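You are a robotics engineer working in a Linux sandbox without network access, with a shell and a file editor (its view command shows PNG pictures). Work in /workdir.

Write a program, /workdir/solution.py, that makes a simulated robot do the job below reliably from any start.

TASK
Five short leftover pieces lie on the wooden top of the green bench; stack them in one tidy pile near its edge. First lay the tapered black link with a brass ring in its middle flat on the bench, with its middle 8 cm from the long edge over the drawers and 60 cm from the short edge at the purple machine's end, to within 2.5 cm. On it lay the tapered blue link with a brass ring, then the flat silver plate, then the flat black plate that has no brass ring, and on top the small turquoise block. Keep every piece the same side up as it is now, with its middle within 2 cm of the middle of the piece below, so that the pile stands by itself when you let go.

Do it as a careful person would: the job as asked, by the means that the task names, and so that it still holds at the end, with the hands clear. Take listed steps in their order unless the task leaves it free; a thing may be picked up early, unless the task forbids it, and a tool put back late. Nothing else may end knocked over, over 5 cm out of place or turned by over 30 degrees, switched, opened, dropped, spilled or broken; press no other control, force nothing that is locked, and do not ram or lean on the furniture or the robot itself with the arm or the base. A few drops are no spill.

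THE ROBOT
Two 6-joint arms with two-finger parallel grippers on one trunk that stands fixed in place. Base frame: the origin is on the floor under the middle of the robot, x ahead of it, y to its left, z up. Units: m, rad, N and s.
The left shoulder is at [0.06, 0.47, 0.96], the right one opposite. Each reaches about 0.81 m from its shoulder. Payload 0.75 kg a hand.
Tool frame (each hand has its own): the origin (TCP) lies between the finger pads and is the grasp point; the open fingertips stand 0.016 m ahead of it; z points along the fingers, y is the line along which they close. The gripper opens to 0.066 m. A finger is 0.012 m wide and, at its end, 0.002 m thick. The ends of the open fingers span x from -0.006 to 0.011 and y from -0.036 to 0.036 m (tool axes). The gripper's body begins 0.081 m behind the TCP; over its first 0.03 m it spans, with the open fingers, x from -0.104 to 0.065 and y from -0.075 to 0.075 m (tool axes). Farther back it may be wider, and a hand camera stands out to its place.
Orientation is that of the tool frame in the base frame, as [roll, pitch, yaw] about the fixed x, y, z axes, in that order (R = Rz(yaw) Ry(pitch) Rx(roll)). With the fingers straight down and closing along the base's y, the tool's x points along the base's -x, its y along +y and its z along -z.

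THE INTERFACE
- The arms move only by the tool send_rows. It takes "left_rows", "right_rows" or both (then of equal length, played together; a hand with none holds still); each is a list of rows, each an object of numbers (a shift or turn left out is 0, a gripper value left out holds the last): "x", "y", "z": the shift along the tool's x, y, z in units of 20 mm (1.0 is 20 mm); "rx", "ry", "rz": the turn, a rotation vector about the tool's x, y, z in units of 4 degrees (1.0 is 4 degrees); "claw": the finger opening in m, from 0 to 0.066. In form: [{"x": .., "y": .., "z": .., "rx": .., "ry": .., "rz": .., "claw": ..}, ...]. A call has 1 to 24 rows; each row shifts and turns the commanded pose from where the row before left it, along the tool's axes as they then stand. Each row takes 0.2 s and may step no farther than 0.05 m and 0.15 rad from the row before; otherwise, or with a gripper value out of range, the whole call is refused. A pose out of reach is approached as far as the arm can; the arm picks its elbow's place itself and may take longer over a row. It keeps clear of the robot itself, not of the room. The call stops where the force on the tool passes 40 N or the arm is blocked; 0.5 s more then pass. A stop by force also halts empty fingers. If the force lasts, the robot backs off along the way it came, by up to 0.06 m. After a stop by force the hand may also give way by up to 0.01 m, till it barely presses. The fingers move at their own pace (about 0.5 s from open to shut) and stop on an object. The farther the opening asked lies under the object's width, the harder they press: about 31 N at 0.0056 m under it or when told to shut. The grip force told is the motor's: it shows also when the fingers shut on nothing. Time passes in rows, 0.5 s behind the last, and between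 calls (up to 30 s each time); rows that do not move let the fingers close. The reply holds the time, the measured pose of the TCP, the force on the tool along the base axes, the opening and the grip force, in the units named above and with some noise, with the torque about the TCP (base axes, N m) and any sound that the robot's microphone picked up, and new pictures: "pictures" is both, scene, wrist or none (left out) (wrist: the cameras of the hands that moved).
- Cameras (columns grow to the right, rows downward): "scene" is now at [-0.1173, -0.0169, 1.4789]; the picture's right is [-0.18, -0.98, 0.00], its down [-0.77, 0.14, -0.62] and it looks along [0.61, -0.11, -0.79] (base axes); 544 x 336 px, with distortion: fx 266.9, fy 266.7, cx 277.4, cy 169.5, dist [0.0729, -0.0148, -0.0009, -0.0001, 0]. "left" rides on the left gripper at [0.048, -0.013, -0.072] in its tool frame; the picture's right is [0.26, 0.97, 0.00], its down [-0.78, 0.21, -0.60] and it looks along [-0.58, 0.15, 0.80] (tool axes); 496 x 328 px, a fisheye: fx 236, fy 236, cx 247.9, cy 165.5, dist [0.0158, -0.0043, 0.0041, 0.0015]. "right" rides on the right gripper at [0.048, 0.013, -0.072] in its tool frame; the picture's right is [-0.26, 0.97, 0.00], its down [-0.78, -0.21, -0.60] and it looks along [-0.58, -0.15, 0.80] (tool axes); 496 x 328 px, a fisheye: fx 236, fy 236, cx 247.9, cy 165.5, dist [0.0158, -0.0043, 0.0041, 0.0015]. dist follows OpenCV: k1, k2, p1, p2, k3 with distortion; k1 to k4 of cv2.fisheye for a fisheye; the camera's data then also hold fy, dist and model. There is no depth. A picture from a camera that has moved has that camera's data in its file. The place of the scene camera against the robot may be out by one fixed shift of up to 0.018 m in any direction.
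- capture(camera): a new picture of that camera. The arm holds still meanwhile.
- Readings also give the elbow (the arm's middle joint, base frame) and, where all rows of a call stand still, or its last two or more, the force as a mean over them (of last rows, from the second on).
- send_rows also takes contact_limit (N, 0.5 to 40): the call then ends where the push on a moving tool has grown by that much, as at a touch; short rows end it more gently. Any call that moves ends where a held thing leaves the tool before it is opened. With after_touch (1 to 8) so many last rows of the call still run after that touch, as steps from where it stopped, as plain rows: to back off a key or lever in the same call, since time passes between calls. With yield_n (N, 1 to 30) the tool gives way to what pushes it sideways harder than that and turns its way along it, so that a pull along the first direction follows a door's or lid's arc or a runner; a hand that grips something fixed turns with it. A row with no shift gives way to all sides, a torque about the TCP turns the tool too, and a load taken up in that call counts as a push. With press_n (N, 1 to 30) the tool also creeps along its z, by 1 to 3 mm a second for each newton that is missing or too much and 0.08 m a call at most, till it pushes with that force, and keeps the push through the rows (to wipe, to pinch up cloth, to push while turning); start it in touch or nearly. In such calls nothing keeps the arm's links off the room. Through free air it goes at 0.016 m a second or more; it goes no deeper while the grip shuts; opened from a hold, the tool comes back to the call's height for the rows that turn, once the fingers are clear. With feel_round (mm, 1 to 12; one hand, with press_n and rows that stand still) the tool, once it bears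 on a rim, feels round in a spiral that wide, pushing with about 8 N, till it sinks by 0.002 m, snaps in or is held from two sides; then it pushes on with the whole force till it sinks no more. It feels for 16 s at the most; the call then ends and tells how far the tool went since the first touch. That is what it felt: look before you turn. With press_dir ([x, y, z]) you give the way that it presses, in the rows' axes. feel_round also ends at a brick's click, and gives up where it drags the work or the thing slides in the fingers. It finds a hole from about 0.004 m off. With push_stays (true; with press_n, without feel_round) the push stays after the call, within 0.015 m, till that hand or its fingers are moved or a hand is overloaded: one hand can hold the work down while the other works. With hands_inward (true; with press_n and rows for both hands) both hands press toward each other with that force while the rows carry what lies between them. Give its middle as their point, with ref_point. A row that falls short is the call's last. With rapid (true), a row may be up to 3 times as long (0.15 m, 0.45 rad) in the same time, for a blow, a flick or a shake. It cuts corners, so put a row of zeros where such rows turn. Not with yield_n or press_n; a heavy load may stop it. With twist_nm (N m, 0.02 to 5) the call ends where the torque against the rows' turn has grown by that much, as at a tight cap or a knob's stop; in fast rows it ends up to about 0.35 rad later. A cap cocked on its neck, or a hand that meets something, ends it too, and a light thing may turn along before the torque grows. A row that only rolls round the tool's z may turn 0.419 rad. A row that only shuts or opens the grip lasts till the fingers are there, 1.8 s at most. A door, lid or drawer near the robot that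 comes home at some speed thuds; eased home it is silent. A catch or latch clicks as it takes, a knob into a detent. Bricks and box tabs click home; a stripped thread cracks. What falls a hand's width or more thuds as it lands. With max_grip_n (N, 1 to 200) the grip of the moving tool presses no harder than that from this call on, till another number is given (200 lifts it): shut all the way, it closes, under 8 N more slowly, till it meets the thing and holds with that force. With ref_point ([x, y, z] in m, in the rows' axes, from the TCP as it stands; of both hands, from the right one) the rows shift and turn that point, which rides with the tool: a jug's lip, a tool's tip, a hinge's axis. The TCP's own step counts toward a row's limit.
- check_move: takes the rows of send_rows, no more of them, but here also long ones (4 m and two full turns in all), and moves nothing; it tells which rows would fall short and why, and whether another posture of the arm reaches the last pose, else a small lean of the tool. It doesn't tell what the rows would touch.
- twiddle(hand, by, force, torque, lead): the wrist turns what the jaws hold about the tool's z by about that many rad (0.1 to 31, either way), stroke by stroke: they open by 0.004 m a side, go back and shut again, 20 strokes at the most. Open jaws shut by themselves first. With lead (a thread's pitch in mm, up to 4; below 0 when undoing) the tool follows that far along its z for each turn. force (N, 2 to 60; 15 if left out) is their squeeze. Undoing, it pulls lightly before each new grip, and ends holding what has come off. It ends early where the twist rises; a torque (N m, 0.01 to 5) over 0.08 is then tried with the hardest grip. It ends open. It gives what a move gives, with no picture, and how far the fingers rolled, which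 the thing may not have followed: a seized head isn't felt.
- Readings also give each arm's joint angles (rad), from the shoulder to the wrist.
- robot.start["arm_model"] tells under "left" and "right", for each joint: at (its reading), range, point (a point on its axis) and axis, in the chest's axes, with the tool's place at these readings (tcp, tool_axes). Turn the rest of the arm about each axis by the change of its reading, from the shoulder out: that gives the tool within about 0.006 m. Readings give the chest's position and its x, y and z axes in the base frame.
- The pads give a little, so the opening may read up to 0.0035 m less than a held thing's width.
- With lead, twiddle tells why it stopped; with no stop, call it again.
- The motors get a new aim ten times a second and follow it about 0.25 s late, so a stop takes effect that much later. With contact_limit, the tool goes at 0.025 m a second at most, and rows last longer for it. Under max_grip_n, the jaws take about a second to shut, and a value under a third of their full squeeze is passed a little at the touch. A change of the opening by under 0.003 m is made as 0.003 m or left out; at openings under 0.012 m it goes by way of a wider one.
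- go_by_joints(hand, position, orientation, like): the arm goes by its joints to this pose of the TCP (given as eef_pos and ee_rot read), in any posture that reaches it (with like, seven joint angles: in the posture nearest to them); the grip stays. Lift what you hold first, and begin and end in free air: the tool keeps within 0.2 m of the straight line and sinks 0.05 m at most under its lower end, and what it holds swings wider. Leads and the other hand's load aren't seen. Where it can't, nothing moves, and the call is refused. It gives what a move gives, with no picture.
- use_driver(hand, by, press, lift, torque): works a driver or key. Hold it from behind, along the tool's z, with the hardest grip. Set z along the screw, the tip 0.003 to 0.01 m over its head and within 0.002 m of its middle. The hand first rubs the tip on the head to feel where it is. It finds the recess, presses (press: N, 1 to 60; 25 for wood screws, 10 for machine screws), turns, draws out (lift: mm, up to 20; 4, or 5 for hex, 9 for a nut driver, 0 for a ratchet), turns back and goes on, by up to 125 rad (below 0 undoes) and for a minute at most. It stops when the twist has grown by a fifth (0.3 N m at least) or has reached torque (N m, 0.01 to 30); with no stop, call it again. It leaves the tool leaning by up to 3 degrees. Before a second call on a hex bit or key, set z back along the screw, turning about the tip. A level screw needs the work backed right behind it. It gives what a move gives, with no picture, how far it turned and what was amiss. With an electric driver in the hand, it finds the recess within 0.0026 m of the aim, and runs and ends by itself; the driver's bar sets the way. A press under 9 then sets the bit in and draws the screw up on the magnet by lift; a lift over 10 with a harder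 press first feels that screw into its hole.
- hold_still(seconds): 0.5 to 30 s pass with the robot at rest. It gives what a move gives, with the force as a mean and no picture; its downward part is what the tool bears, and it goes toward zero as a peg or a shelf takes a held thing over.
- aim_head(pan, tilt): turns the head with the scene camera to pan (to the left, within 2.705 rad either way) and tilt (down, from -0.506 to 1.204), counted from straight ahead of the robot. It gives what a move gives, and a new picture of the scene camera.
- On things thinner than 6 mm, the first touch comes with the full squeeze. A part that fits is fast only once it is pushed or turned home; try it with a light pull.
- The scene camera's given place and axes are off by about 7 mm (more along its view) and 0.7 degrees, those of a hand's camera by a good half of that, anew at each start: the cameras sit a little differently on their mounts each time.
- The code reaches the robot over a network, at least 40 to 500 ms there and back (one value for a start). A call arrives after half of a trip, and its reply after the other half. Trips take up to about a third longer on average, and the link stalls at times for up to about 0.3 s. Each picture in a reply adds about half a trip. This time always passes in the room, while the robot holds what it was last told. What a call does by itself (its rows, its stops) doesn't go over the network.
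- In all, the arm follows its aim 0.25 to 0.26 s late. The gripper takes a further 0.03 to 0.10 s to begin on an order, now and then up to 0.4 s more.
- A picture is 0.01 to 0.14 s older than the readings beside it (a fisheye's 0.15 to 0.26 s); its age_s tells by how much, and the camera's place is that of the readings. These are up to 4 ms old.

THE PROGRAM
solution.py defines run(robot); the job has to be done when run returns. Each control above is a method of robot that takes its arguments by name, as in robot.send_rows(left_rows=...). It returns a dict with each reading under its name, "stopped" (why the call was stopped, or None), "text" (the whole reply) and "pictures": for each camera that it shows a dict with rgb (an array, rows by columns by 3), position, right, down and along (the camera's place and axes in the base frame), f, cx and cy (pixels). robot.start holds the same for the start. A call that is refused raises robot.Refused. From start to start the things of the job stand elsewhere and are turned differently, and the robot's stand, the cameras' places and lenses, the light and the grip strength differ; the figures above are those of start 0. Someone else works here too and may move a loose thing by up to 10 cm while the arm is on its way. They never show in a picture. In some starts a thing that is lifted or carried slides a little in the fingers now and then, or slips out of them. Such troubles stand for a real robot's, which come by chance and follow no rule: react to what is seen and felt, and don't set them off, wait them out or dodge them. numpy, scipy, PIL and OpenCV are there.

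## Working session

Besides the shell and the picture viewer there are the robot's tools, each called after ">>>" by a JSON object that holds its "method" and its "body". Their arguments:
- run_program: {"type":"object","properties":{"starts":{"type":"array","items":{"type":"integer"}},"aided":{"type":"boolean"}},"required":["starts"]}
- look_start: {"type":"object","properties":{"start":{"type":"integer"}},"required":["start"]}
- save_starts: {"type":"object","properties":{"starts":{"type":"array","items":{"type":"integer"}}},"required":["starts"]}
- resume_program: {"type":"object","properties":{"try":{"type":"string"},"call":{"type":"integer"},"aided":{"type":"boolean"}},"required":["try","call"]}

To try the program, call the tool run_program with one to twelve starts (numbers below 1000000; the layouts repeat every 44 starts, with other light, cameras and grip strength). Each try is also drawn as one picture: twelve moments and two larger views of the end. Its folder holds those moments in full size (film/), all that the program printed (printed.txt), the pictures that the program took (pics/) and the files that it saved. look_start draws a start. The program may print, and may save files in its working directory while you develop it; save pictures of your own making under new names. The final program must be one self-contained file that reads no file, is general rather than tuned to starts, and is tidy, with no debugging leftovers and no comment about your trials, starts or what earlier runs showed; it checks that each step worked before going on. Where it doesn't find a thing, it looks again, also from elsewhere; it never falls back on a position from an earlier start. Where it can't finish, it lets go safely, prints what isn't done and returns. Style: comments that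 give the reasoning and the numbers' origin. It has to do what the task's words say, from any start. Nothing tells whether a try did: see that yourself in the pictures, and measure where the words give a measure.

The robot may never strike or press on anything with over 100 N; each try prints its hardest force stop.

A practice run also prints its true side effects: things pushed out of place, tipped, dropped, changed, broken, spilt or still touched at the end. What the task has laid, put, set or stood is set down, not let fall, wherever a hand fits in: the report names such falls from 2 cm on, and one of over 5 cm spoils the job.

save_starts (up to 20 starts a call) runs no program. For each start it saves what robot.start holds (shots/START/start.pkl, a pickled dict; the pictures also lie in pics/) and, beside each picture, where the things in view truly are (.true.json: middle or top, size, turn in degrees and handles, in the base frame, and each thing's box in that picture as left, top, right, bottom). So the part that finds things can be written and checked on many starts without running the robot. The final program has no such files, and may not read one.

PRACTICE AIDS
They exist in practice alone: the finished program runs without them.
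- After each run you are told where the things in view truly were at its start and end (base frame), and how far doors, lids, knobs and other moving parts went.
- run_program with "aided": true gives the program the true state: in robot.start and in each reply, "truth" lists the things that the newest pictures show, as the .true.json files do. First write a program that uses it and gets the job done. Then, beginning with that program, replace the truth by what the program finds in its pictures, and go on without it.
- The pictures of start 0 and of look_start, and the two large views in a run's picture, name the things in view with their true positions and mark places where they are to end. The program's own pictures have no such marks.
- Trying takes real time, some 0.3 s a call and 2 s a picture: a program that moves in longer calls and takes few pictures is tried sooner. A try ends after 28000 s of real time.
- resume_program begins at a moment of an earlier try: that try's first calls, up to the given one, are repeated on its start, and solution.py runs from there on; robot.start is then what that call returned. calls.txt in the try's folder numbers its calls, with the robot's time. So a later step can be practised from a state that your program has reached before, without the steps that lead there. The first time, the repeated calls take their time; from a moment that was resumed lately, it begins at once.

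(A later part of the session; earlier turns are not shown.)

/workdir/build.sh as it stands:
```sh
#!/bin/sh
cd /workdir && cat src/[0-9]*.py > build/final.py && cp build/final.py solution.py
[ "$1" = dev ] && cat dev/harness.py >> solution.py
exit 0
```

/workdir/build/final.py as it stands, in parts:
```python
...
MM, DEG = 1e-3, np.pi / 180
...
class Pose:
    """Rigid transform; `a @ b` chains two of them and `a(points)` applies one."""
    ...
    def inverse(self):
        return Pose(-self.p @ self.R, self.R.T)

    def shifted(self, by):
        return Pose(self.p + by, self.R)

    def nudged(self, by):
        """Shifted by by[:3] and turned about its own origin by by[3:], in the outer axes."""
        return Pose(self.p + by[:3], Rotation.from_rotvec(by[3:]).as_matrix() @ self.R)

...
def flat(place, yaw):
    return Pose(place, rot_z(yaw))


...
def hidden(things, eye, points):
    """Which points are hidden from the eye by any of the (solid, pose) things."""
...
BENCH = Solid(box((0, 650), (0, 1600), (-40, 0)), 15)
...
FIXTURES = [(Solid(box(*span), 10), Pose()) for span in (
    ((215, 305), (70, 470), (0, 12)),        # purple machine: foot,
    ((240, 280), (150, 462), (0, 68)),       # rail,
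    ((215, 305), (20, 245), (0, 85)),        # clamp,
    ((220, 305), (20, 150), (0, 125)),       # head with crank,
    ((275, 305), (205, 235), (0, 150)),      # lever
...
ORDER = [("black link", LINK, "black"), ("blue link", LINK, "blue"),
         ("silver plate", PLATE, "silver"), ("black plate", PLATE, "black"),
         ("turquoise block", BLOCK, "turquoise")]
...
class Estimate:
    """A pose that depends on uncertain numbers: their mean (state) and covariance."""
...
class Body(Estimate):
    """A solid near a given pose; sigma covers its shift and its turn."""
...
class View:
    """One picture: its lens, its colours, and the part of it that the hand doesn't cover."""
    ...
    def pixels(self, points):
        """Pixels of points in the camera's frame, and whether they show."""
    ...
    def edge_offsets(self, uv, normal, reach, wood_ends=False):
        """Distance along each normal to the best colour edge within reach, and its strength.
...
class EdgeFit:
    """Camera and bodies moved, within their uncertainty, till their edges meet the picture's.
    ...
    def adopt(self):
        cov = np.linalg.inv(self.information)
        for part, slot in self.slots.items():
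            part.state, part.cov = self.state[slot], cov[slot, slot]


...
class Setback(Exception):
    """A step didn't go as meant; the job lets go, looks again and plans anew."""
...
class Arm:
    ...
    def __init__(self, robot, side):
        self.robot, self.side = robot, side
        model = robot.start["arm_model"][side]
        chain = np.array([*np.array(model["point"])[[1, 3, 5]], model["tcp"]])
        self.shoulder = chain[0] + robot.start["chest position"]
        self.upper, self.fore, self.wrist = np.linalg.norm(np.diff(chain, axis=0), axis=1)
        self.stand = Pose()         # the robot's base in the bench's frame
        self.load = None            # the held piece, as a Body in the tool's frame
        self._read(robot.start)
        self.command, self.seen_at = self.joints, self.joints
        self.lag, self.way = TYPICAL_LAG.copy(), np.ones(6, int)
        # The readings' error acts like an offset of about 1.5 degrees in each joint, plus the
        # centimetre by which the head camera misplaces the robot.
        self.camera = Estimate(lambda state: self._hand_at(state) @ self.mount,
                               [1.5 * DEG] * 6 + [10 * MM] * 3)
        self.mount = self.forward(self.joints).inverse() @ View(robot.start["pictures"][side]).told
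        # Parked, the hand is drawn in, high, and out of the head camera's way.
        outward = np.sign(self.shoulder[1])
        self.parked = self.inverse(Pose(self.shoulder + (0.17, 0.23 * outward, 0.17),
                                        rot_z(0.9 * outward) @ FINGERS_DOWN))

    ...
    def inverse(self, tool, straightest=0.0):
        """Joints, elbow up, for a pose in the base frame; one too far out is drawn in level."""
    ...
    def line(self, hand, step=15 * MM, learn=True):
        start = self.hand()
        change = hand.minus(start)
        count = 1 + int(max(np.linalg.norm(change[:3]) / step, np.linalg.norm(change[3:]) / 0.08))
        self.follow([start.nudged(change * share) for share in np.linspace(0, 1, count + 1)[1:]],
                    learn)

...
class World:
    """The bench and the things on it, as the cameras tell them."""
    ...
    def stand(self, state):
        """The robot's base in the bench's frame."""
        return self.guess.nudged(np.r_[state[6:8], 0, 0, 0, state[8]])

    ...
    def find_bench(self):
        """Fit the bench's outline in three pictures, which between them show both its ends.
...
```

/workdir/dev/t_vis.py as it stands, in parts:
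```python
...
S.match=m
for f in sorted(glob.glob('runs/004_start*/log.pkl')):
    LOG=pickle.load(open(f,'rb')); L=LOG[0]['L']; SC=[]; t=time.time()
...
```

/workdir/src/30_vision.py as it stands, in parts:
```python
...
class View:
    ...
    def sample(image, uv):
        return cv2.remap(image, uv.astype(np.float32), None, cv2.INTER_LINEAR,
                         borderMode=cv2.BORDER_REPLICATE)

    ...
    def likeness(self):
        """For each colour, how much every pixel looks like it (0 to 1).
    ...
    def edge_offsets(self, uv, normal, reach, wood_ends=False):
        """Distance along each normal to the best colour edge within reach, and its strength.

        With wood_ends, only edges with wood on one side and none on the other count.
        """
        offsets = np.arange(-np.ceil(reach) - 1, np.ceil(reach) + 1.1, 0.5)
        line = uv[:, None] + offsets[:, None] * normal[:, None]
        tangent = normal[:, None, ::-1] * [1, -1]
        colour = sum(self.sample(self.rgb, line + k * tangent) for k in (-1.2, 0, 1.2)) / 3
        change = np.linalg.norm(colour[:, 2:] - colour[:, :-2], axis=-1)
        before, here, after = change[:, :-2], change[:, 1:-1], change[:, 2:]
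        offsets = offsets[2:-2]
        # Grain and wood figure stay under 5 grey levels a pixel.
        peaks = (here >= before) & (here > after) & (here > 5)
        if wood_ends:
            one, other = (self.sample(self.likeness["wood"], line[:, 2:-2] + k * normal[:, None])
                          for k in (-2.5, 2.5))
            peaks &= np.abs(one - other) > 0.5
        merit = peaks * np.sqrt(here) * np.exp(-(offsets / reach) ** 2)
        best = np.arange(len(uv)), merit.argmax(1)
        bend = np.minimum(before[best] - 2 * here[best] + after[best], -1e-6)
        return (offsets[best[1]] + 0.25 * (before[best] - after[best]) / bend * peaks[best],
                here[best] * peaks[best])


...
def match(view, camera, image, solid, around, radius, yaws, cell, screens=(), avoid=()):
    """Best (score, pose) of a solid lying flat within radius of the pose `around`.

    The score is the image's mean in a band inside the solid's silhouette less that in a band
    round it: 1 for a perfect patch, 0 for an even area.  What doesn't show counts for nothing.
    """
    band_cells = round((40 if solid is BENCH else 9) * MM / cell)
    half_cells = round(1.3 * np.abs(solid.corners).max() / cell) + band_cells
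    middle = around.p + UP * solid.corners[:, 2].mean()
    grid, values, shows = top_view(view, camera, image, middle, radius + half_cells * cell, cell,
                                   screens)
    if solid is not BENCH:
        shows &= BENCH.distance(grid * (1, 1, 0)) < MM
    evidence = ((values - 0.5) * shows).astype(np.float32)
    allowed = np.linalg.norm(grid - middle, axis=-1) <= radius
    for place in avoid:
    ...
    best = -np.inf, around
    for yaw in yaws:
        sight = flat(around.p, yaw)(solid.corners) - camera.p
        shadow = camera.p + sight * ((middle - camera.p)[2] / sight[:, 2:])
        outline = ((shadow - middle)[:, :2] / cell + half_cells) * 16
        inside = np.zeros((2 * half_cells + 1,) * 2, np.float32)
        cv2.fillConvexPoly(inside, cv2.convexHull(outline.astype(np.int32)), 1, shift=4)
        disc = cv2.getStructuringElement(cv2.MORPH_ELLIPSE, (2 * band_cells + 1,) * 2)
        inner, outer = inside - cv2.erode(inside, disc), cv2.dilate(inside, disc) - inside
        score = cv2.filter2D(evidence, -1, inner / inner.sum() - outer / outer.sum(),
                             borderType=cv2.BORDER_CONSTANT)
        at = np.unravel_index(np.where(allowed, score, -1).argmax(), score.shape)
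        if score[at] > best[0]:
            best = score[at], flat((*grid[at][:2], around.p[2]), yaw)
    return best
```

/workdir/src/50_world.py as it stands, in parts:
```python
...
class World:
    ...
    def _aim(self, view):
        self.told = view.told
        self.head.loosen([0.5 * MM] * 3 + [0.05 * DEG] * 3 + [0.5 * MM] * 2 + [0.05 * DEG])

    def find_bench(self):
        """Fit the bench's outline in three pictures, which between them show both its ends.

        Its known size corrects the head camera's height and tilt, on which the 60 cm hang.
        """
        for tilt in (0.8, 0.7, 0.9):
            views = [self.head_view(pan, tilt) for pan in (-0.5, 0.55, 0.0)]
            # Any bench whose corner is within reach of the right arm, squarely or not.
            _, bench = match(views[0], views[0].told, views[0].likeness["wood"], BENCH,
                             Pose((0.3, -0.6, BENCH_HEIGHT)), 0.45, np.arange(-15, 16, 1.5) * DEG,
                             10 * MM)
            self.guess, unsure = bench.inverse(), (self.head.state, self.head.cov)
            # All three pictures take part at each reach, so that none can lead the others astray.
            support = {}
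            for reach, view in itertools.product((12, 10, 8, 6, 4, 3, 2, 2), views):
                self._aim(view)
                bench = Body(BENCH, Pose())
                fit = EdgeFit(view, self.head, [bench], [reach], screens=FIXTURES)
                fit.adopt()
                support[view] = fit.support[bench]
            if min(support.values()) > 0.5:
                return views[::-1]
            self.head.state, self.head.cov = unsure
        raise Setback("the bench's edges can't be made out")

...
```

```bash
cd /workdir && cat > dev/t_c.py <<'E'
# true head pose from the true pieces in three views; residuals of each bench edge
import pickle,glob; from dbg import *
np.set_printoptions(precision=1,suppress=True,linewidth=190)
def truthmap(L): return [(s,flat((L[n][0]-L['front'],L[n][1]-L['end'],0),L[n][2])) for n,s,c in ORDER]
def edges():
    t=np.linspace(.02,.98,80)
    E={'ftop':(np.c_[0*t,1.6*t,0*t],(0,1,0)),'fbot':(np.c_[0*t,1.6*t,0*t-.04],(0,1,0)),'back':(np.c_[0*t+.65,1.6*t,0*t],(0,1,0)),
       'right':(np.c_[.65*t,0*t,0*t],(1,0,0)),'left':(np.c_[.65*t,0*t+1.6,0*t],(1,0,0))}
    return E
if __name__=='__main__':
  for f in sorted(glob.glob('runs/004_start*/log.pkl')):
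    LOG=pickle.load(open(f,'rb')); L=LOG[0]['L']
    V=[View(e['r']['pictures']['scene']) for e in LOG if e['tag']=='head']
    st=Pose((-L['front'],-L['end'],-.9)); told=[None]
    head=Estimate(lambda s: st@told[0]@Pose().nudged(s),[9*MM]*3+[.7*DEG]*3); c0=head.cov.copy(); cur=np.zeros(6)
    for reach in (8,6,4,3,2,2,1.5,1.5):
        head.state,head.cov=np.zeros(6),c0
        for v in V:
            told[0]=v.told
            EdgeFit(v,head,[Body(*t) for t in truthmap(L)],[reach],{head:cur}).adopt()
        cur=head.state
    print(f[9:-8],head.state[:3]*1e3,head.state[3:]/DEG,'sd',np.sqrt(np.diag(head.cov))[:3]*1e3,np.sqrt(np.diag(head.cov))[3:]/DEG,'f',V[0].focal)
    out=[]
    for name,(P,d) in edges().items():
        s=name+':'
        for v in V:
            told[0]=v.told; cam=head.pose
            uv,sh=v.pixels(cam.inverse()(P)); sh&=~hidden(FIXTURES,cam.p,P)
            if sh.sum()<5: s+='     -    '; continue
            al=v.pixels(cam.inverse()(P+1e-4*np.array(d)))[0]-uv; n=al[:,::-1]*[1,-1]/np.linalg.norm(al,axis=1)[:,None]
            o,g=v.edge_offsets(uv[sh],n[sh],3); ok=g>6
            s+=' %5.1f(%2d)'%(np.median(o[ok]) if ok.any() else np.nan,ok.sum())
        out.append(s)
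    print('    ',' | '.join(out))
E
python3 dev/t_c.py
```

```text
start0 [ 7.1 -7.9 -0.2] [-0.5  0.6  0.5] sd [2.4 1.5 0.6] [0.1 0.1 0. ] f [266.9 266.7]
     ftop:   0.2(66)   0.7(46)   0.3(66) | fbot:  -0.5(67)   0.1(48)  -0.3(67) | back:   0.1( 6)   0.4( 9)   0.5( 7) | right:     -      -0.5(46)  -0.4(46) | left:   0.5(55)     -         -    
start1 [ 3.7 -6.1  9.6] [-0.1 -0.4  1.2] sd [1.5 1.4 0.6] [0.1 0.1 0. ] f [199.7 199.5]
     ftop:  -0.2(68)   0.6(53)  -0.1(76) | fbot:  -0.4(72)   0.3(55)  -0.2(78) | back:  -0.1( 6)  -2.9(10)  -3.0(11) | right:     -      -0.1(46)  -0.2(48) | left:   0.1(51)     -       0.2(39)
start10 [-4.8  7.9  1.5] [-0.4 -0.8 -0.2] sd [2.2 1.6 1. ] [0.1 0.1 0. ] f [198.1 197.9]
     ftop:   0.5(74)  -0.2(49)   0.4(73) | fbot:  -0.0(73)  -0.8(51)   0.2(75) | back:  -0.5( 6)   1.6(10)  -1.0( 9) | right:     -       0.0(47)   0.1(46) | left:   0.5(44)     -       0.5(28)
start11 [-5.9 -2.2  4.2] [-0.4  0.   0.4] sd [1.7 1.2 0.5] [0.1 0.1 0. ] f [267.3 267. ]
     ftop:   0.3(59)   0.3(48)   0.0(66) | fbot:  -0.1(58)   0.3(47)  -0.1(67) | back:   0.2( 5)  -0.1( 6)   0.1( 5) | right:     -      -0.4(49)  -0.0(44) | left:   0.9(41)     -         -    
start13 [ 2.8 18.7 17.5] [0.5 1.1 0.1] sd [1.6 1.2 0.5] [0.1 0.1 0. ] f [251.9 251.6]
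     ftop:   0.3(61)  -0.9(48)  -0.2(65) | fbot:  -0.2(62)  -1.4(49)  -0.8(67) | back:  -0.6( 6)  -0.3( 5)  -0.7( 8) | right:     -       1.3(47)   1.4(47) | left:  -0.9(43)     -         -    
start17 [8.3 3.6 2.8] [0.2 1.  1.3] sd [1.5 1.3 0.5] [0.1 0.1 0. ] f [249.  248.8]
     ftop:  -0.7(59)   0.1(54)  -0.2(70) | fbot:  -1.5(59)  -0.1(53)  -0.8(73) | back:  -0.4( 6)  -0.5( 6)  -0.2( 4) | right:     -       0.6(47)  -0.3(41) | left:  -0.4(56)     -      -1.5(22)
start5 [-1.2 -2.6  6.3] [-0.4  0.8 -0. ] sd [2.4 2.2 0.8] [0.2 0.1 0. ] f [206.5 206.3]
     ftop:  -0.2(74)   0.5(47)   0.2(70) | fbot:  -1.0(74)  -0.1(48)  -0.5(72) | back:  -0.9( 2)   0.1( 6)  -2.1( 6) | right:  -1.6(14)   0.4(46)   0.3(47) | left:   0.1(47)     -      -0.7(19)
start7 [-3.9  7.   0.9] [ 0.1 -0.1  0. ] sd [1.5 1.6 0.5] [0.1 0.1 0. ] f [243.5 243.3]
     ftop:   0.5(59)  -0.6(56)  -0.1(72) | fbot:   0.2(59)  -0.9(56)  -0.4(75) | back:   0.4( 6)  -0.6( 5)  -0.3( 5) | right:     -       1.1(48)   1.6(39) | left:  -0.8(55)     -      -1.1(33)
start9 [4.  9.2 8.3] [ 0.3 -0.4 -0.5] sd [2.1 1.8 0.7] [0.1 0.1 0. ] f [213.7 213.5]
     ftop:   0.6(63)  -0.4(53)   0.1(73) | fbot:   0.4(64)  -0.6(55)  -0.0(75) | back:  -0.1( 8)  -0.7( 7)  -0.3(11) | right:     -       0.3(48)   0.8(47) | left:   0.2(43)     -       0.3(30)
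```

```bash
cd /workdir && python3 - <<'E'
import sys; sys.path.insert(0,'dev'); from ed import *
sub('30_vision.py','''        With wood_ends, only edges with wood on one side and none on the other count.
''','''        With wood_ends, edges don't count whose darker side is wood, such as the bench's rim.
''')
cut('30_vision.py','''            one, other = (self.sample(self.likeness["wood"]''','''        merit = peaks''','''            darker = np.sign((colour[:, 1:-3] - colour[:, 3:-1]).sum(-1))[..., None]
            beyond = line[:, 2:-2] + 2.5 * darker * normal[:, None]
            peaks &= self.sample(self.likeness["wood"], beyond) < 0.5
''')
cut('50_world.py','''            self.guess, unsure = bench.inverse()''','''        raise Setback("the bench's edges''','''            self.guess, bench, support = bench.inverse(), Body(BENCH, Pose()), {}
            unsure = self.head.state, self.head.cov
            # Each round weighs all three pictures anew, so that none can lead the others astray.
            for reach in (12, 12, 10, 8, 6, 4, 3, 2, 2):
                starts = {self.head: self.head.state}
                self.head.state, self.head.cov = unsure
                for view in views:
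                    self._aim(view)
                    fit = EdgeFit(view, self.head, [bench], [reach], starts, FIXTURES)
                    fit.adopt()
                    support[view] = fit.support[bench]
            if min(support.values()) > 0.5:
                return views[::-1]
            self.head.state, self.head.cov = unsure
''')
# pieces: full interior
cut('30_vision.py','''    band_cells = round(''','''    half_cells =''','''    band_cells = round((40 if solid is BENCH else 9) * MM / cell)
''')
sub('30_vision.py','''        inner, outer = inside - cv2.erode(inside, disc), cv2.dilate(inside, disc) - inside
''','''        inner = inside - cv2.erode(inside, disc) if solid is BENCH else inside
        outer = cv2.dilate(inside, disc) - inside
''')
E
./build.sh; python3 dev/t_vis.py 2>&1 | cut -c1-330
```

```text
start0 stand err [-8.4  2.4] -1.1 head [-15.3 -14.6   9.3] [-0.6  1.  -0.7] t 0.6 4.3 [0.28, 0.86, 0.89, 0.69, 0.72, 0.76, 0.77, 0.84, 0.86, 0.83, 0.83] clutter [[88.0, 1194.0], [140.0, 1000.0], [416.0, 610.0], [194.0, 192.0]]
     [-2.9  9.6  0.4] [ -0.1   6.8 179.9] [-1.6  8.6  0.5] [-4.4  4.5  1. ] [-4.2  8.   0.4]
start1 stand err [  7.5 -17.7] -0.4 head [-9.4  3.2 27.8] [-0.2 -0.2  0.4] t 0.5 4.4 [0.36, 0.66, 0.69, 0.72, 0.81, 0.68, 0.69, 0.58, 0.55, 0.75, 0.73] clutter [[143.0, 1065.0], [348.0, 1002.0], [414.0, 592.0], [22.0, 494.0], [196.0, 392.0], [196.0, 196.0]]
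     [226.5 362.4 -90.5] [ -2.7 -15.3  -0.6] [-6.5 -4.7 -0.7] [-11.2 -24.5   0.2] [-13.7 -17.5   0.3]
start10 stand err [-22.6  19.2] -0.2 head [-24.8 -16.8  15.9] [-1.1  0.9 -0.5] t 0.5 4.3 [0.29, 0.74, 0.8, 0.69, 0.71, 0.76, 0.8, 0.82, 0.81, 0.75, 0.76] clutter [[88.0, 1156.0], [442.0, 1016.0], [424.0, 1016.0], [368.0, 1016.0], [118.0, 966.0]]
     [ 0.3 13.   0.2] [-3.2  7.7  1.9] [ 0.1 12.1  0.2] [-5.6  4.8  0.8] [-3.2 10.2  0.5]
start11 stand err [ 21.6 -31.8] -0.2 head [-9.1 26.2 24.2] [-0.1  0.2  0.1] t 0.5 3.8 [0.3, 0.74, 0.86, 0.67, 0.74, 0.73, 0.75, 0.8, 0.8, 0.78, 0.79] clutter [[136.0, 1044.0], [348.0, 986.0], [188.0, 718.0], [414.0, 582.0], [194.0, 270.0]]
     [ -4.3 -22.7  -0.4] [ -6.3 -37.6  -0.3] [ -7.2 -25.6  -0.8] [-14.3 -35.7   2.9] [-16.3 -25.1  -1. ]
start13 stand err [-28.6  14.3] -1.7 head [-16.3 -10.9  32.9] [-0.3  1.6 -1.3] t 0.5 3.9 [0.27, 0.86, 0.87, 0.79, 0.82, 0.77, 0.82, 0.87, 0.86, 0.81, 0.81] clutter [[196.0, 1102.0], [214.0, 894.0], [416.0, 632.0]]
     [-2.3 15.2  0.8] [-3.2 14.7  0.4] [-0.  12.3 -0.3] [-5.3 10.1 -0.3] [-2.6 13.6  0.2]
start17 stand err [ -5.3 -11.7] -1.2 head [ 5.8 -2.8  1.5] [-0.  -0.3  0.2] t 0.4 4.0 [0.35, 0.87, 0.89, 0.8, 0.82, 0.78, 0.81, 0.74, 0.75, 0.85, 0.85] clutter [[92.0, 1137.0], [296.0, 1016.0]]
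     [-1.1 -1.1 -0.2] [-1.4 -0.7 -0.4] [-0.8 -1.6  0. ] [-0.9 -1.1  0.7] [-0.7  0.1 -0.2]
start5 stand err [ 18.5 -31.7] 0.2 head [-1.5 10.6 23.5] [-0.8  0.4 -0.3] t 0.5 4.3 [0.23, 0.67, 0.72, 0.65, 0.73, 0.62, 0.64, 0.68, 0.7, 0.68, 0.73] clutter [[80.0, 1092.0], [348.0, 996.0], [162.0, 756.0], [406.0, 586.0], [196.0, 410.0], [196.0, 204.0]]
     [ -9.  -25.6   0.5] [ -5.8 -33.6  -0.1] [-11.1 -17.    0.5] [-14.4 -36.7   2.3] [-11.7 -31.5  -1.6]
start7 stand err [-6.1  4.1] -0.3 head [-2.3  1.8 -1.6] [ 0.1 -0.   0.1] t 0.5 3.9 [0.36, 0.86, 0.89, 0.75, 0.82, 0.67, 0.68, 0.84, 0.84, 0.77, 0.81] clutter [[92.0, 1168.0], [218.0, 920.0]]
     [-1.  -0.6  0.2] [-1.8 -0.4 -0.1] [-0.7 -0.4 -0.3] [-0.1 -0.3  0.6] [-0.7 -0.9 -0.6]
start9 stand err [-1.2  7.9] 0.1 head [3.4 7.5 5.9] [ 0.2  0.2 -0.2] t 0.4 4.0 [0.31, 0.83, 0.86, 0.74, 0.73, 0.66, 0.65, 0.86, 0.85, 0.76, 0.75] clutter [[146.0, 1098.0]]
     [-1.2  0.5  0.2] [-0.5  1.6  0.2] [ 0.1 -0.1 -0.1] [-0.1  1.   0.9] [ 0.5  0.1 -0.6]
```

```bash
cd /workdir && cat > dev/t_a.py <<'E'
import pickle,glob; from dbg import *
np.set_printoptions(precision=1,suppress=True,linewidth=170)
class Fake:
    def __init__(s,LOG): s.H=[e['r'] for e in LOG if e['tag']=='head']
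    def aim_head(s,pan,tilt): return min(s.H,key=lambda r:abs(r['head pan, tilt'][0]-pan))
REC={}
e0=View.edge_offsets
def e(v,uv,n,reach,*a):
    o,g=e0(v,uv,n,reach,*a); REC.setdefault(v,[]).append((uv,n,o,g)); return o,g
View.edge_offsets=e
rows=[]
for s in sys.argv[2:]:
    LOG=pickle.load(open(f'runs/004_start{s}/log.pkl','rb')); L=LOG[0]['L']
    w=World(Fake(LOG)); V=w.find_bench()
    row=[]
    for v in V[1:]:
        im=cv2.resize(np.clip(v.rgb,0,255).astype(np.uint8),None,fx=2,fy=2,interpolation=cv2.INTER_CUBIC)
        uv,n,o,g=REC[v][int(sys.argv[1])]
        for u,nn,oo,gg in zip(uv,n,o,g):
            P=lambda u:tuple(((u+.5)*2-.5).round().astype(int))
            if gg>4: cv2.line(im,P(u),P(u+oo*nn),(255,0,0),1)
            cv2.circle(im,P(u),1,(0,255,0) if gg>4 else (0,0,255),-1)
        row.append(im[80:560])
    rows.append(np.hstack([row[0][:,130:],row[1][:,:930]]))
cv2.imwrite('pics/a.png',np.vstack(rows[:3])[...,::-1])
E
python3 dev/t_a.py 1 0 11 13
```

```text
(no output)
```

View /workdir/pics/a.png

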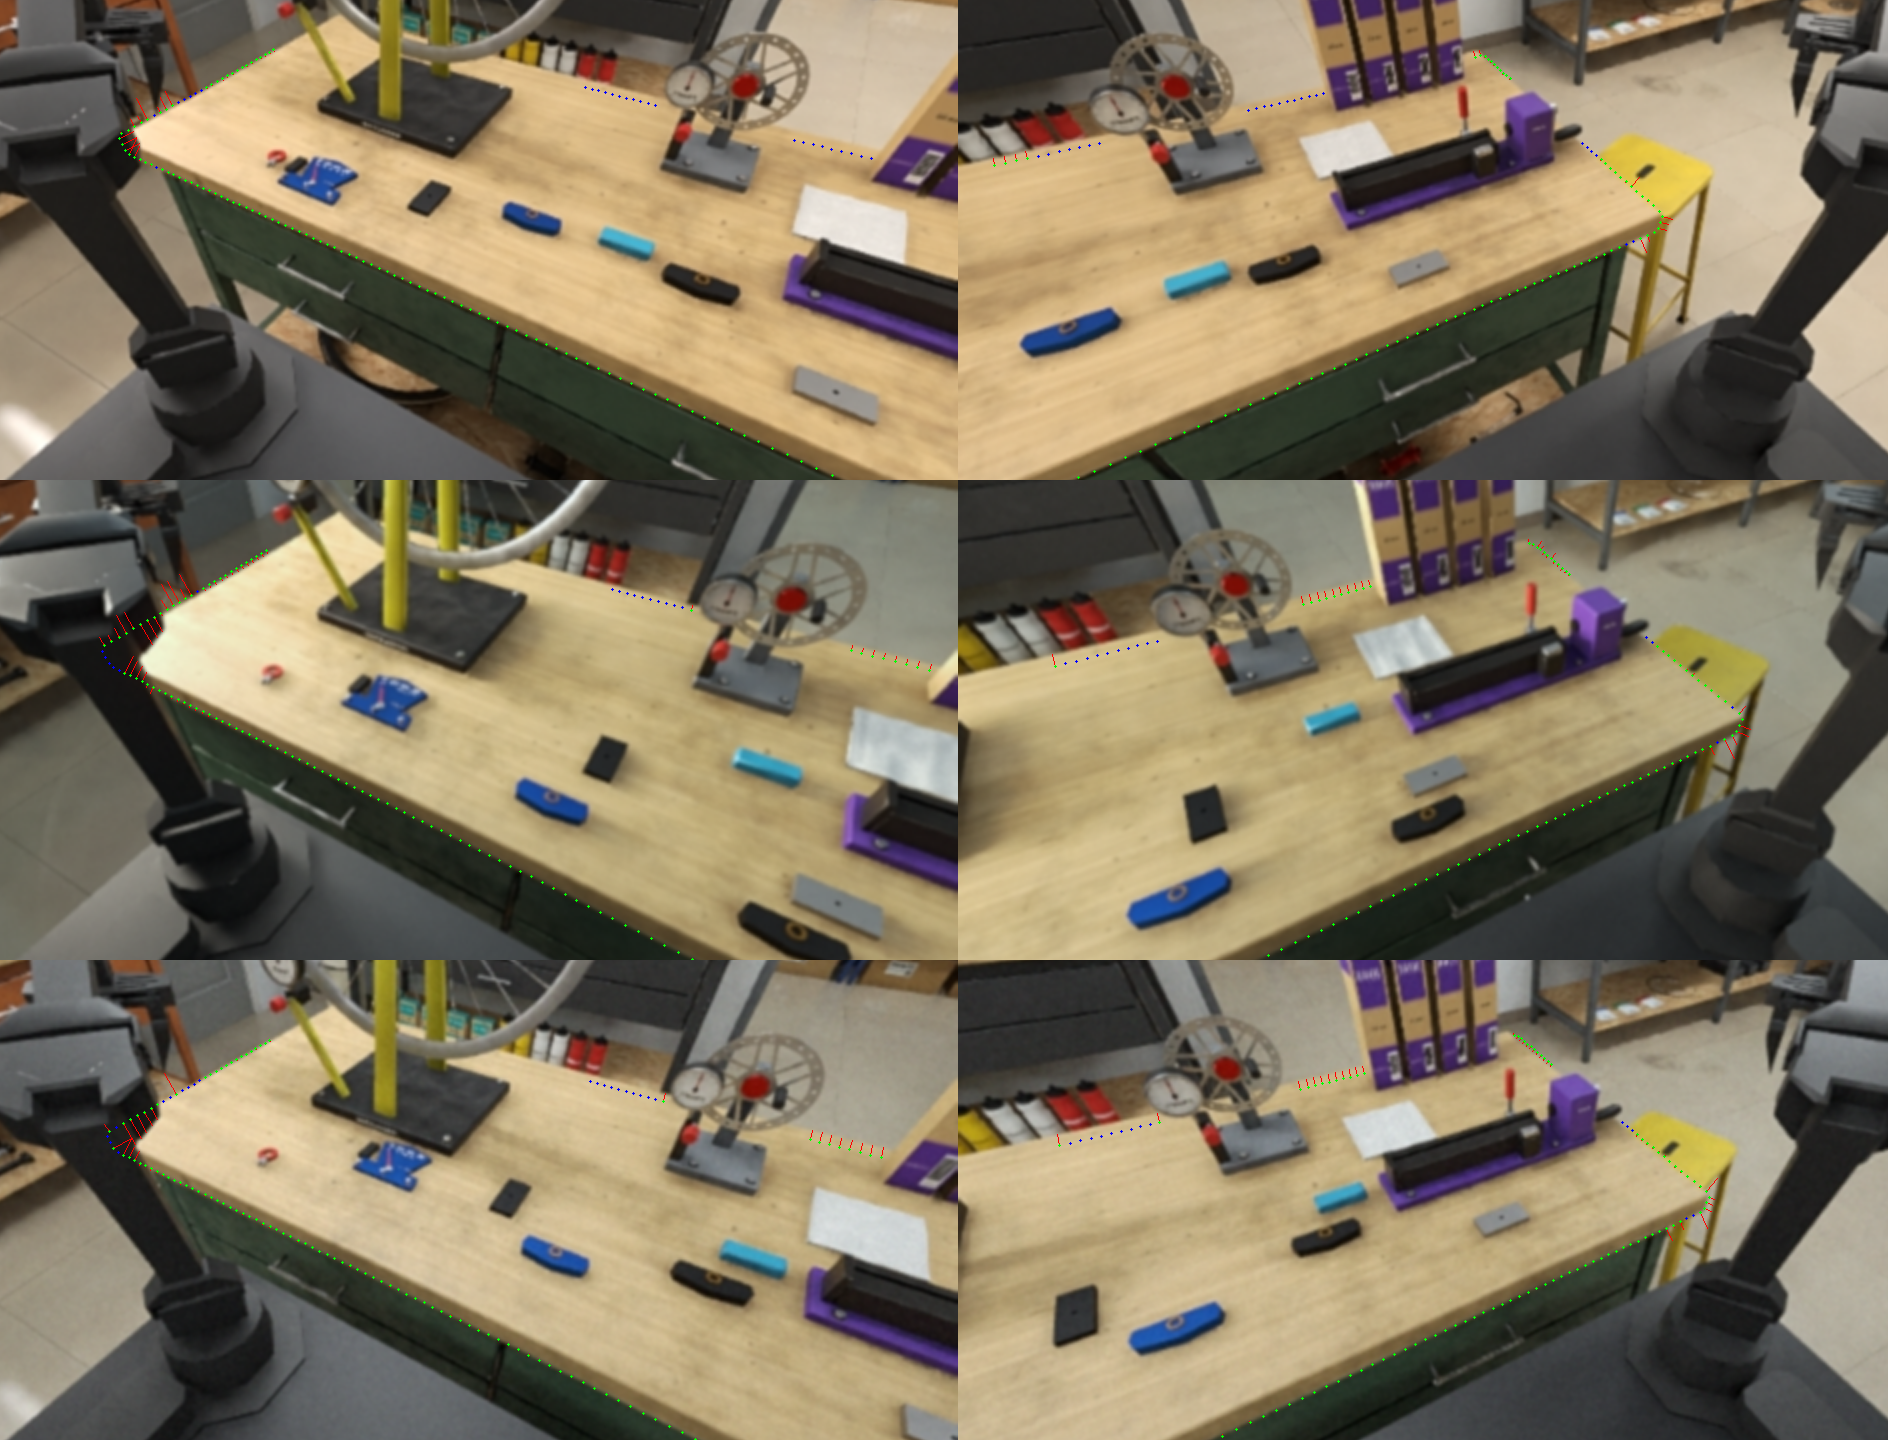

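```bash
cd /workdir && grep -A14 'wheel bench' shots/0/pics/000_scene.true.json | tr -d ' \n' | cut -c1-400; echo; cat > dev/t_d.py <<'E'
import pickle,glob; from dbg import *; from t_c import truthmap,edges
from scipy.optimize import least_squares
np.set_printoptions(precision=1,suppress=True,linewidth=190)
for f in sorted(glob.glob('runs/004_start*/log.pkl')):
    LOG=pickle.load(open(f,'rb')); L=LOG[0]['L']
    H=[e['r'] for e in LOG if e['tag']=='head']
    V=[View(r['pictures']['scene']) for r in H]
    st=Pose((-L['front'],-L['end'],-.9)); told=[None]
    head=Estimate(lambda s: st.shifted(s[6:9])@told[0]@Pose().nudged(s[:6]),[9*MM]*3+[.7*DEG]*3+[10*MM]*3); c0=head.cov.copy(); cur=np.zeros(9)
    for reach in (8,8,6,4,3,2,2,1.5,1.5):
        head.state,head.cov=np.zeros(9),c0
        for v in V:
            told[0]=v.told
            EdgeFit(v,head,[Body(*t) for t in truthmap(L)]+[Body(BENCH,Pose())]*(reach<5),[reach],{head:cur},FIXTURES).adopt()
        cur=head.state
    print(f[9:-8],head.state[:3]*1e3,head.state[3:6]/DEG,head.state[6:]*1e3,'age',[r['pictures']['scene'].get('age_s') for r in H])
    out=[]
    for name,(P,d) in edges().items():
        s=name+':'
        for v in V:
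            told[0]=v.told; cam=head.pose
            uv,sh=v.pixels(cam.inverse()(P)); sh&=~hidden(FIXTURES,cam.p,P)
            if sh.sum()<5: s+='     -    '; continue
            al=v.pixels(cam.inverse()(P+1e-4*np.array(d)))[0]-uv; n=al[:,::-1]*[1,-1]/np.linalg.norm(al,axis=1)[:,None]
            o,g=v.edge_offsets(uv[sh],n[sh],3); ok=g>6
            s+=' %5.1f(%2d)'%(np.median(o[ok]) if ok.any() else np.nan,ok.sum())
        out.append(s)
    print('    ',' | '.join(out))
E
python3 dev/t_d.py
```

```text
{"time_s":0.0,"things":[{"name":"rockerlink","centre":[0.523,-0.029,0.908],"size":[0.1,0.036,0.016],"yaw":90.0,"tilt":0,"foot_top_z":[0.9,0.916],"box":[222,116,255,131]},{"name":"wheelbench","centre":[0.694,0.2,0.45],"size":[1.6,0.688,0.9],"yaw":-90.0,"tilt":0,"foot_top_z":[0.0,0.9],"box":[-11,24,441,290]},{"name":"rockerlink","centre":[0.531,0.23,0.908],"size":[0.1,0.036,0.016],"yaw":90.0,"tilt":

start0 [ 3.5 -0.6 -0.5] [-0.3  0.6  0.3] [ 4.5 -3.6  1. ] age [0.117, 0.101, 0.102]
     ftop:   0.6(66)   0.3(46)   0.4(66) | fbot:  -0.1(67)  -0.2(48)  -0.1(67) | back:  -0.2( 6)  -0.0( 8)   0.3( 7) | right:     -      -0.1(44)  -0.1(45) | left:   0.3(55)     -         -    
start1 [ 0.7 -2.2  6.3] [ 0.2 -0.6  0.9] [ 3.4 -5.5 -3.7] age [0.031, 0.033, 0.021]
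     ftop:   0.3(68)   0.3(53)   0.3(76) | fbot:  -0.1(72)  -0.1(55)  -0.0(78) | back:  -0.5( 6)  -0.5( 5)  -3.0( 9) | right:     -       0.0(46)   0.0(46) | left:   0.1(50)     -      -0.0(39)
start10 [-3.4  4.3 -0.6] [-0.5 -0.5  0. ] [-2.2  6.1 -3.2] age [0.05, 0.028, 0.056]
     ftop:   0.3(72)   0.3(49)   0.4(73) | fbot:  -0.1(74)  -0.2(51)   0.1(74) | back:  -0.1( 4)  -0.5( 7)  -3.1(11) | right:     -      -0.1(47)  -0.0(46) | left:   0.3(45)     -       0.0(29)
start11 [-9.9  1.8  1.9] [-0.2  0.2  0.3] [ 4.4 -1.  -3.2] age [0.035, 0.048, 0.047]
     ftop:   0.5(59)  -0.1(48)  -0.1(65) | fbot:  -0.0(58)  -0.1(47)  -0.2(67) | back:  -0.4( 5)  -0.3( 5)  -0.1( 5) | right:     -       0.2(49)   0.1(43) | left:   0.2(41)     -         -    
start13 [ 8.   0.8 10.2] [0.2 1.1 0.3] [-10.7   3.8  -9.8] age [0.086, 0.067, 0.09]
     ftop:   0.4(62)   0.4(49)   0.2(66) | fbot:   0.0(62)  -0.0(49)  -0.2(67) | back:  -0.5( 5)  -0.5( 5)  -0.3( 9) | right:     -       0.1(47)   0.1(47) | left:   0.2(42)     -         -    
start17 [ 7.5 -4.8  3.4] [-0.1  0.6  1.1] [-7.1 -6.   1.1] age [0.014, 0.026, 0.024]
     ftop:   0.7(59)   0.0(54)   0.1(70) | fbot:  -0.1(59)  -0.1(54)  -0.1(73) | back:  -0.4( 5)  -0.4( 7)  -0.1( 5) | right:     -       0.2(48)  -0.0(41) | left:   0.3(56)     -      -0.0(24)
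start5 [-3.  -7.2  6.2] [-0.6  0.3 -0.5] [ -3.3 -11.1   0.7] age [0.038, 0.035, 0.03]
     ftop:   0.7(73)   0.4(47)   0.8(71) | fbot:  -0.1(74)  -0.2(49)  -0.0(72) | back:  -1.8( 4)  -0.0( 6)  -2.9(10) | right:  -0.5(10)  -0.0(47)  -0.1(47) | left:   0.3(47)     -       0.1(21)
start7 [-2.2 -0.7 -0. ] [-0.   0.2  0.3] [-7.6  5.7  0.6] age [0.033, 0.027, 0.042]
     ftop:   0.4(59)   0.3(56)   0.2(72) | fbot:  -0.0(59)  -0.1(56)  -0.2(76) | back:  -0.2( 6)  -0.8( 5)  -0.3( 5) | right:     -       0.1(48)   0.2(41) | left:   0.2(57)     -       0.1(34)
start9 [4.4 1.4 3.9] [ 0.1  0.1 -0.2] [-3.1  7.1 -4.7] age [0.029, 0.035, 0.027]
     ftop:   0.3(63)   0.2(54)   0.2(73) | fbot:   0.0(64)  -0.0(55)  -0.1(75) | back:  -0.3( 7)  -0.4( 5)  -0.5( 7) | right:     -       0.1(48)   0.0(48) | left:   0.2(43)     -       0.1(30)
```

```bash
cd /workdir && python3 dev/t_a.py 8 0 11 13; python3 - <<'E'
import sys; sys.path.insert(0,'dev')
import pickle; from dbg import *
np.set_printoptions(precision=1,suppress=True,linewidth=170)
class Fake:
    def __init__(s,LOG): s.H=[e['r'] for e in LOG if e['tag']=='head']
    def aim_head(s,pan,tilt): return min(s.H,key=lambda r:abs(r['head pan, tilt'][0]-pan))
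a0=EdgeFit.adopt
def a(s):
    a0(s); h=s.parts[0]; st=w.stand(h.state); print(h.state[:3]*1e3,h.state[3:6]/DEG,(st.p[:2]+[L['front'],L['end']])*1e3,round(st.yaw/DEG,1),'sd',np.sqrt(np.diag(h.cov))[[0,1,2,6,7]]*1e3,list(s.support.values()))
EdgeFit.adopt=a
LOG=pickle.load(open(f'runs/004_start11/log.pkl','rb')); L=LOG[0]['L']
w=World(Fake(LOG)); w.find_bench()
E
```

```text
[-0.7  2.8  6.6] [-0.8  0.3 -0.3] [18.7  3.4] -0.3 sd [ 8.7  8.2  8.5 10.2 17.3] [np.float64(0.6410256410256411)]
[-0.8 -1.1 13.7] [-0.5 -0.4  0.5] [ 2.  -3.4] -0.0 sd [5.5 6.8 7.9 6.  6.4] [np.float64(0.7022900763358778)]
[-1.6 -2.4  8.7] [-0.7 -0.4  0.4] [ 3.6 -7.7] -0.0 sd [5.4 6.5 6.  5.7 5.9] [np.float64(0.7089552238805971)]
[-0.8  3.3  7.1] [-0.8  0.4 -0.3] [19.   3.7] -0.2 sd [ 8.7  8.2  8.4 10.  16.8] [np.float64(0.6260869565217392)]
[-2.4  2.8 15.2] [-0.5 -0.3  0.4] [ 4.9 -7.2] -0.0 sd [5.3 6.8 7.8 6.1 6.3] [np.float64(0.5572519083969466)]
[-3.2  2.1 10.4] [-0.7 -0.3  0.4] [  7.  -11.3] -0.0 sd [5.2 6.5 5.8 5.7 5.8] [np.float64(0.7368421052631579)]
[-0.8  3.9  8. ] [-0.9  0.5 -0.4] [21.  3.] -0.3 sd [ 8.7  8.2  8.3  9.5 16.4] [np.float64(0.7192982456140351)]
[-4.5  5.6 18.7] [-0.6 -0.2  0.3] [  7.9 -12.9] -0.1 sd [4.7 6.5 7.5 5.9 5.7] [np.float64(0.5648854961832062)]
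[-5.3  5.5 13.9] [-0.7 -0.1  0.3] [ 10.2 -16.2] -0.1 sd [4.6 6.1 5.3 5.3 5.3] [np.float64(0.7878787878787878)]
[-0.7  4.3  8.6] [-0.9  0.5 -0.4] [21.9  1.7] -0.3 sd [ 8.7  8.1  8.3  9.2 15.7] [np.float64(0.7368421052631579)]
[-5.6  8.1 20.9] [-0.6 -0.1  0.3] [ 10.1 -17.5] -0.1 sd [4.1 5.9 7.1 5.5 5. ] [np.float64(0.6515151515151515)]
[-6.1  8.7 16.2] [-0.7 -0.1  0.3] [ 12.7 -19.9] -0.1 sd [4.  5.5 4.7 4.8 4.6] [np.float64(0.7938931297709924)]
[-0.7  5.1  9.6] [-0.9  0.5 -0.4] [23.   1.3] -0.4 sd [ 8.7  8.   8.2  8.9 14.8] [np.float64(0.7699115044247787)]
[-7.3 13.2 22.4] [-0.5 -0.   0.3] [ 15.  -23.8] -0.1 sd [3.2 5.3 6.4 5.2 4.5] [np.float64(0.631578947368421)]
[-7.7 15.2 19. ] [-0.5  0.   0.2] [ 17.5 -25.6] -0.1 sd [3.2 4.8 4.  4.3 4.1] [np.float64(0.8244274809160306)]
[-0.7  5.9 10.5] [-0.9  0.5 -0.4] [23.4  0.3] -0.4 sd [ 8.7  7.9  8.1  8.8 13.4] [np.float64(0.75)]
[-8.2 17.2 25.3] [-0.4  0.   0.2] [ 16.2 -26.2] -0.2 sd [2.4 4.2 5.3 4.2 3.8] [np.float64(0.6616541353383458)]
[-8.3 19.5 20.8] [-0.4  0.1  0.2] [ 19.3 -28.2] -0.1 sd [2.4 3.7 3.3 3.5 3.5] [np.float64(0.8604651162790697)]
[-0.6  7.  11.7] [-0.8  0.5 -0.4] [23.4 -0.8] -0.4 sd [ 8.7  7.8  8.   8.7 12.3] [np.float64(0.7589285714285714)]
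[-8.8 20.2 26.3] [-0.2  0.1  0.2] [ 17.7 -28.1] -0.2 sd [2.  3.5 4.5 3.6 3.5] [np.float64(0.6691729323308271)]
[-8.7 22.1 22.2] [-0.3  0.1  0.2] [ 20.4 -29.9] -0.1 sd [2.  3.1 2.9 3.1 3.3] [np.float64(0.8837209302325582)]
[-0.4  8.5 13.4] [-0.8  0.4 -0.4] [23.4 -3.6] -0.4 sd [ 8.7  7.7  7.8  8.7 11.4] [np.float64(0.7818181818181819)]
[-9.  22.2 26.7] [-0.2  0.1  0.2] [ 18.8 -29.7] -0.2 sd [1.7 2.9 3.7 3.1 3.3] [np.float64(0.6917293233082706)]
[-8.8 24.2 23.4] [-0.2  0.1  0.2] [ 21.1 -31.4] -0.1 sd [1.8 2.6 2.6 2.7 3.1] [np.float64(0.8837209302325582)]
[-0.4  8.8 13.7] [-0.8  0.4 -0.4] [23.2 -3.8] -0.4 sd [ 8.7  7.7  7.8  8.7 11.4] [np.float64(0.7909090909090909)]
[-9.2 23.6 25.7] [-0.2  0.1  0.2] [ 20.1 -30.4] -0.2 sd [1.7 3.  3.8 3.1 3.3] [np.float64(0.6590909090909091)]
[-9.  25.4 23.3] [-0.1  0.1  0.2] [ 21.9 -31.8] -0.2 sd [1.8 2.6 2.6 2.8 3.1] [np.float64(0.8837209302325582)]
```

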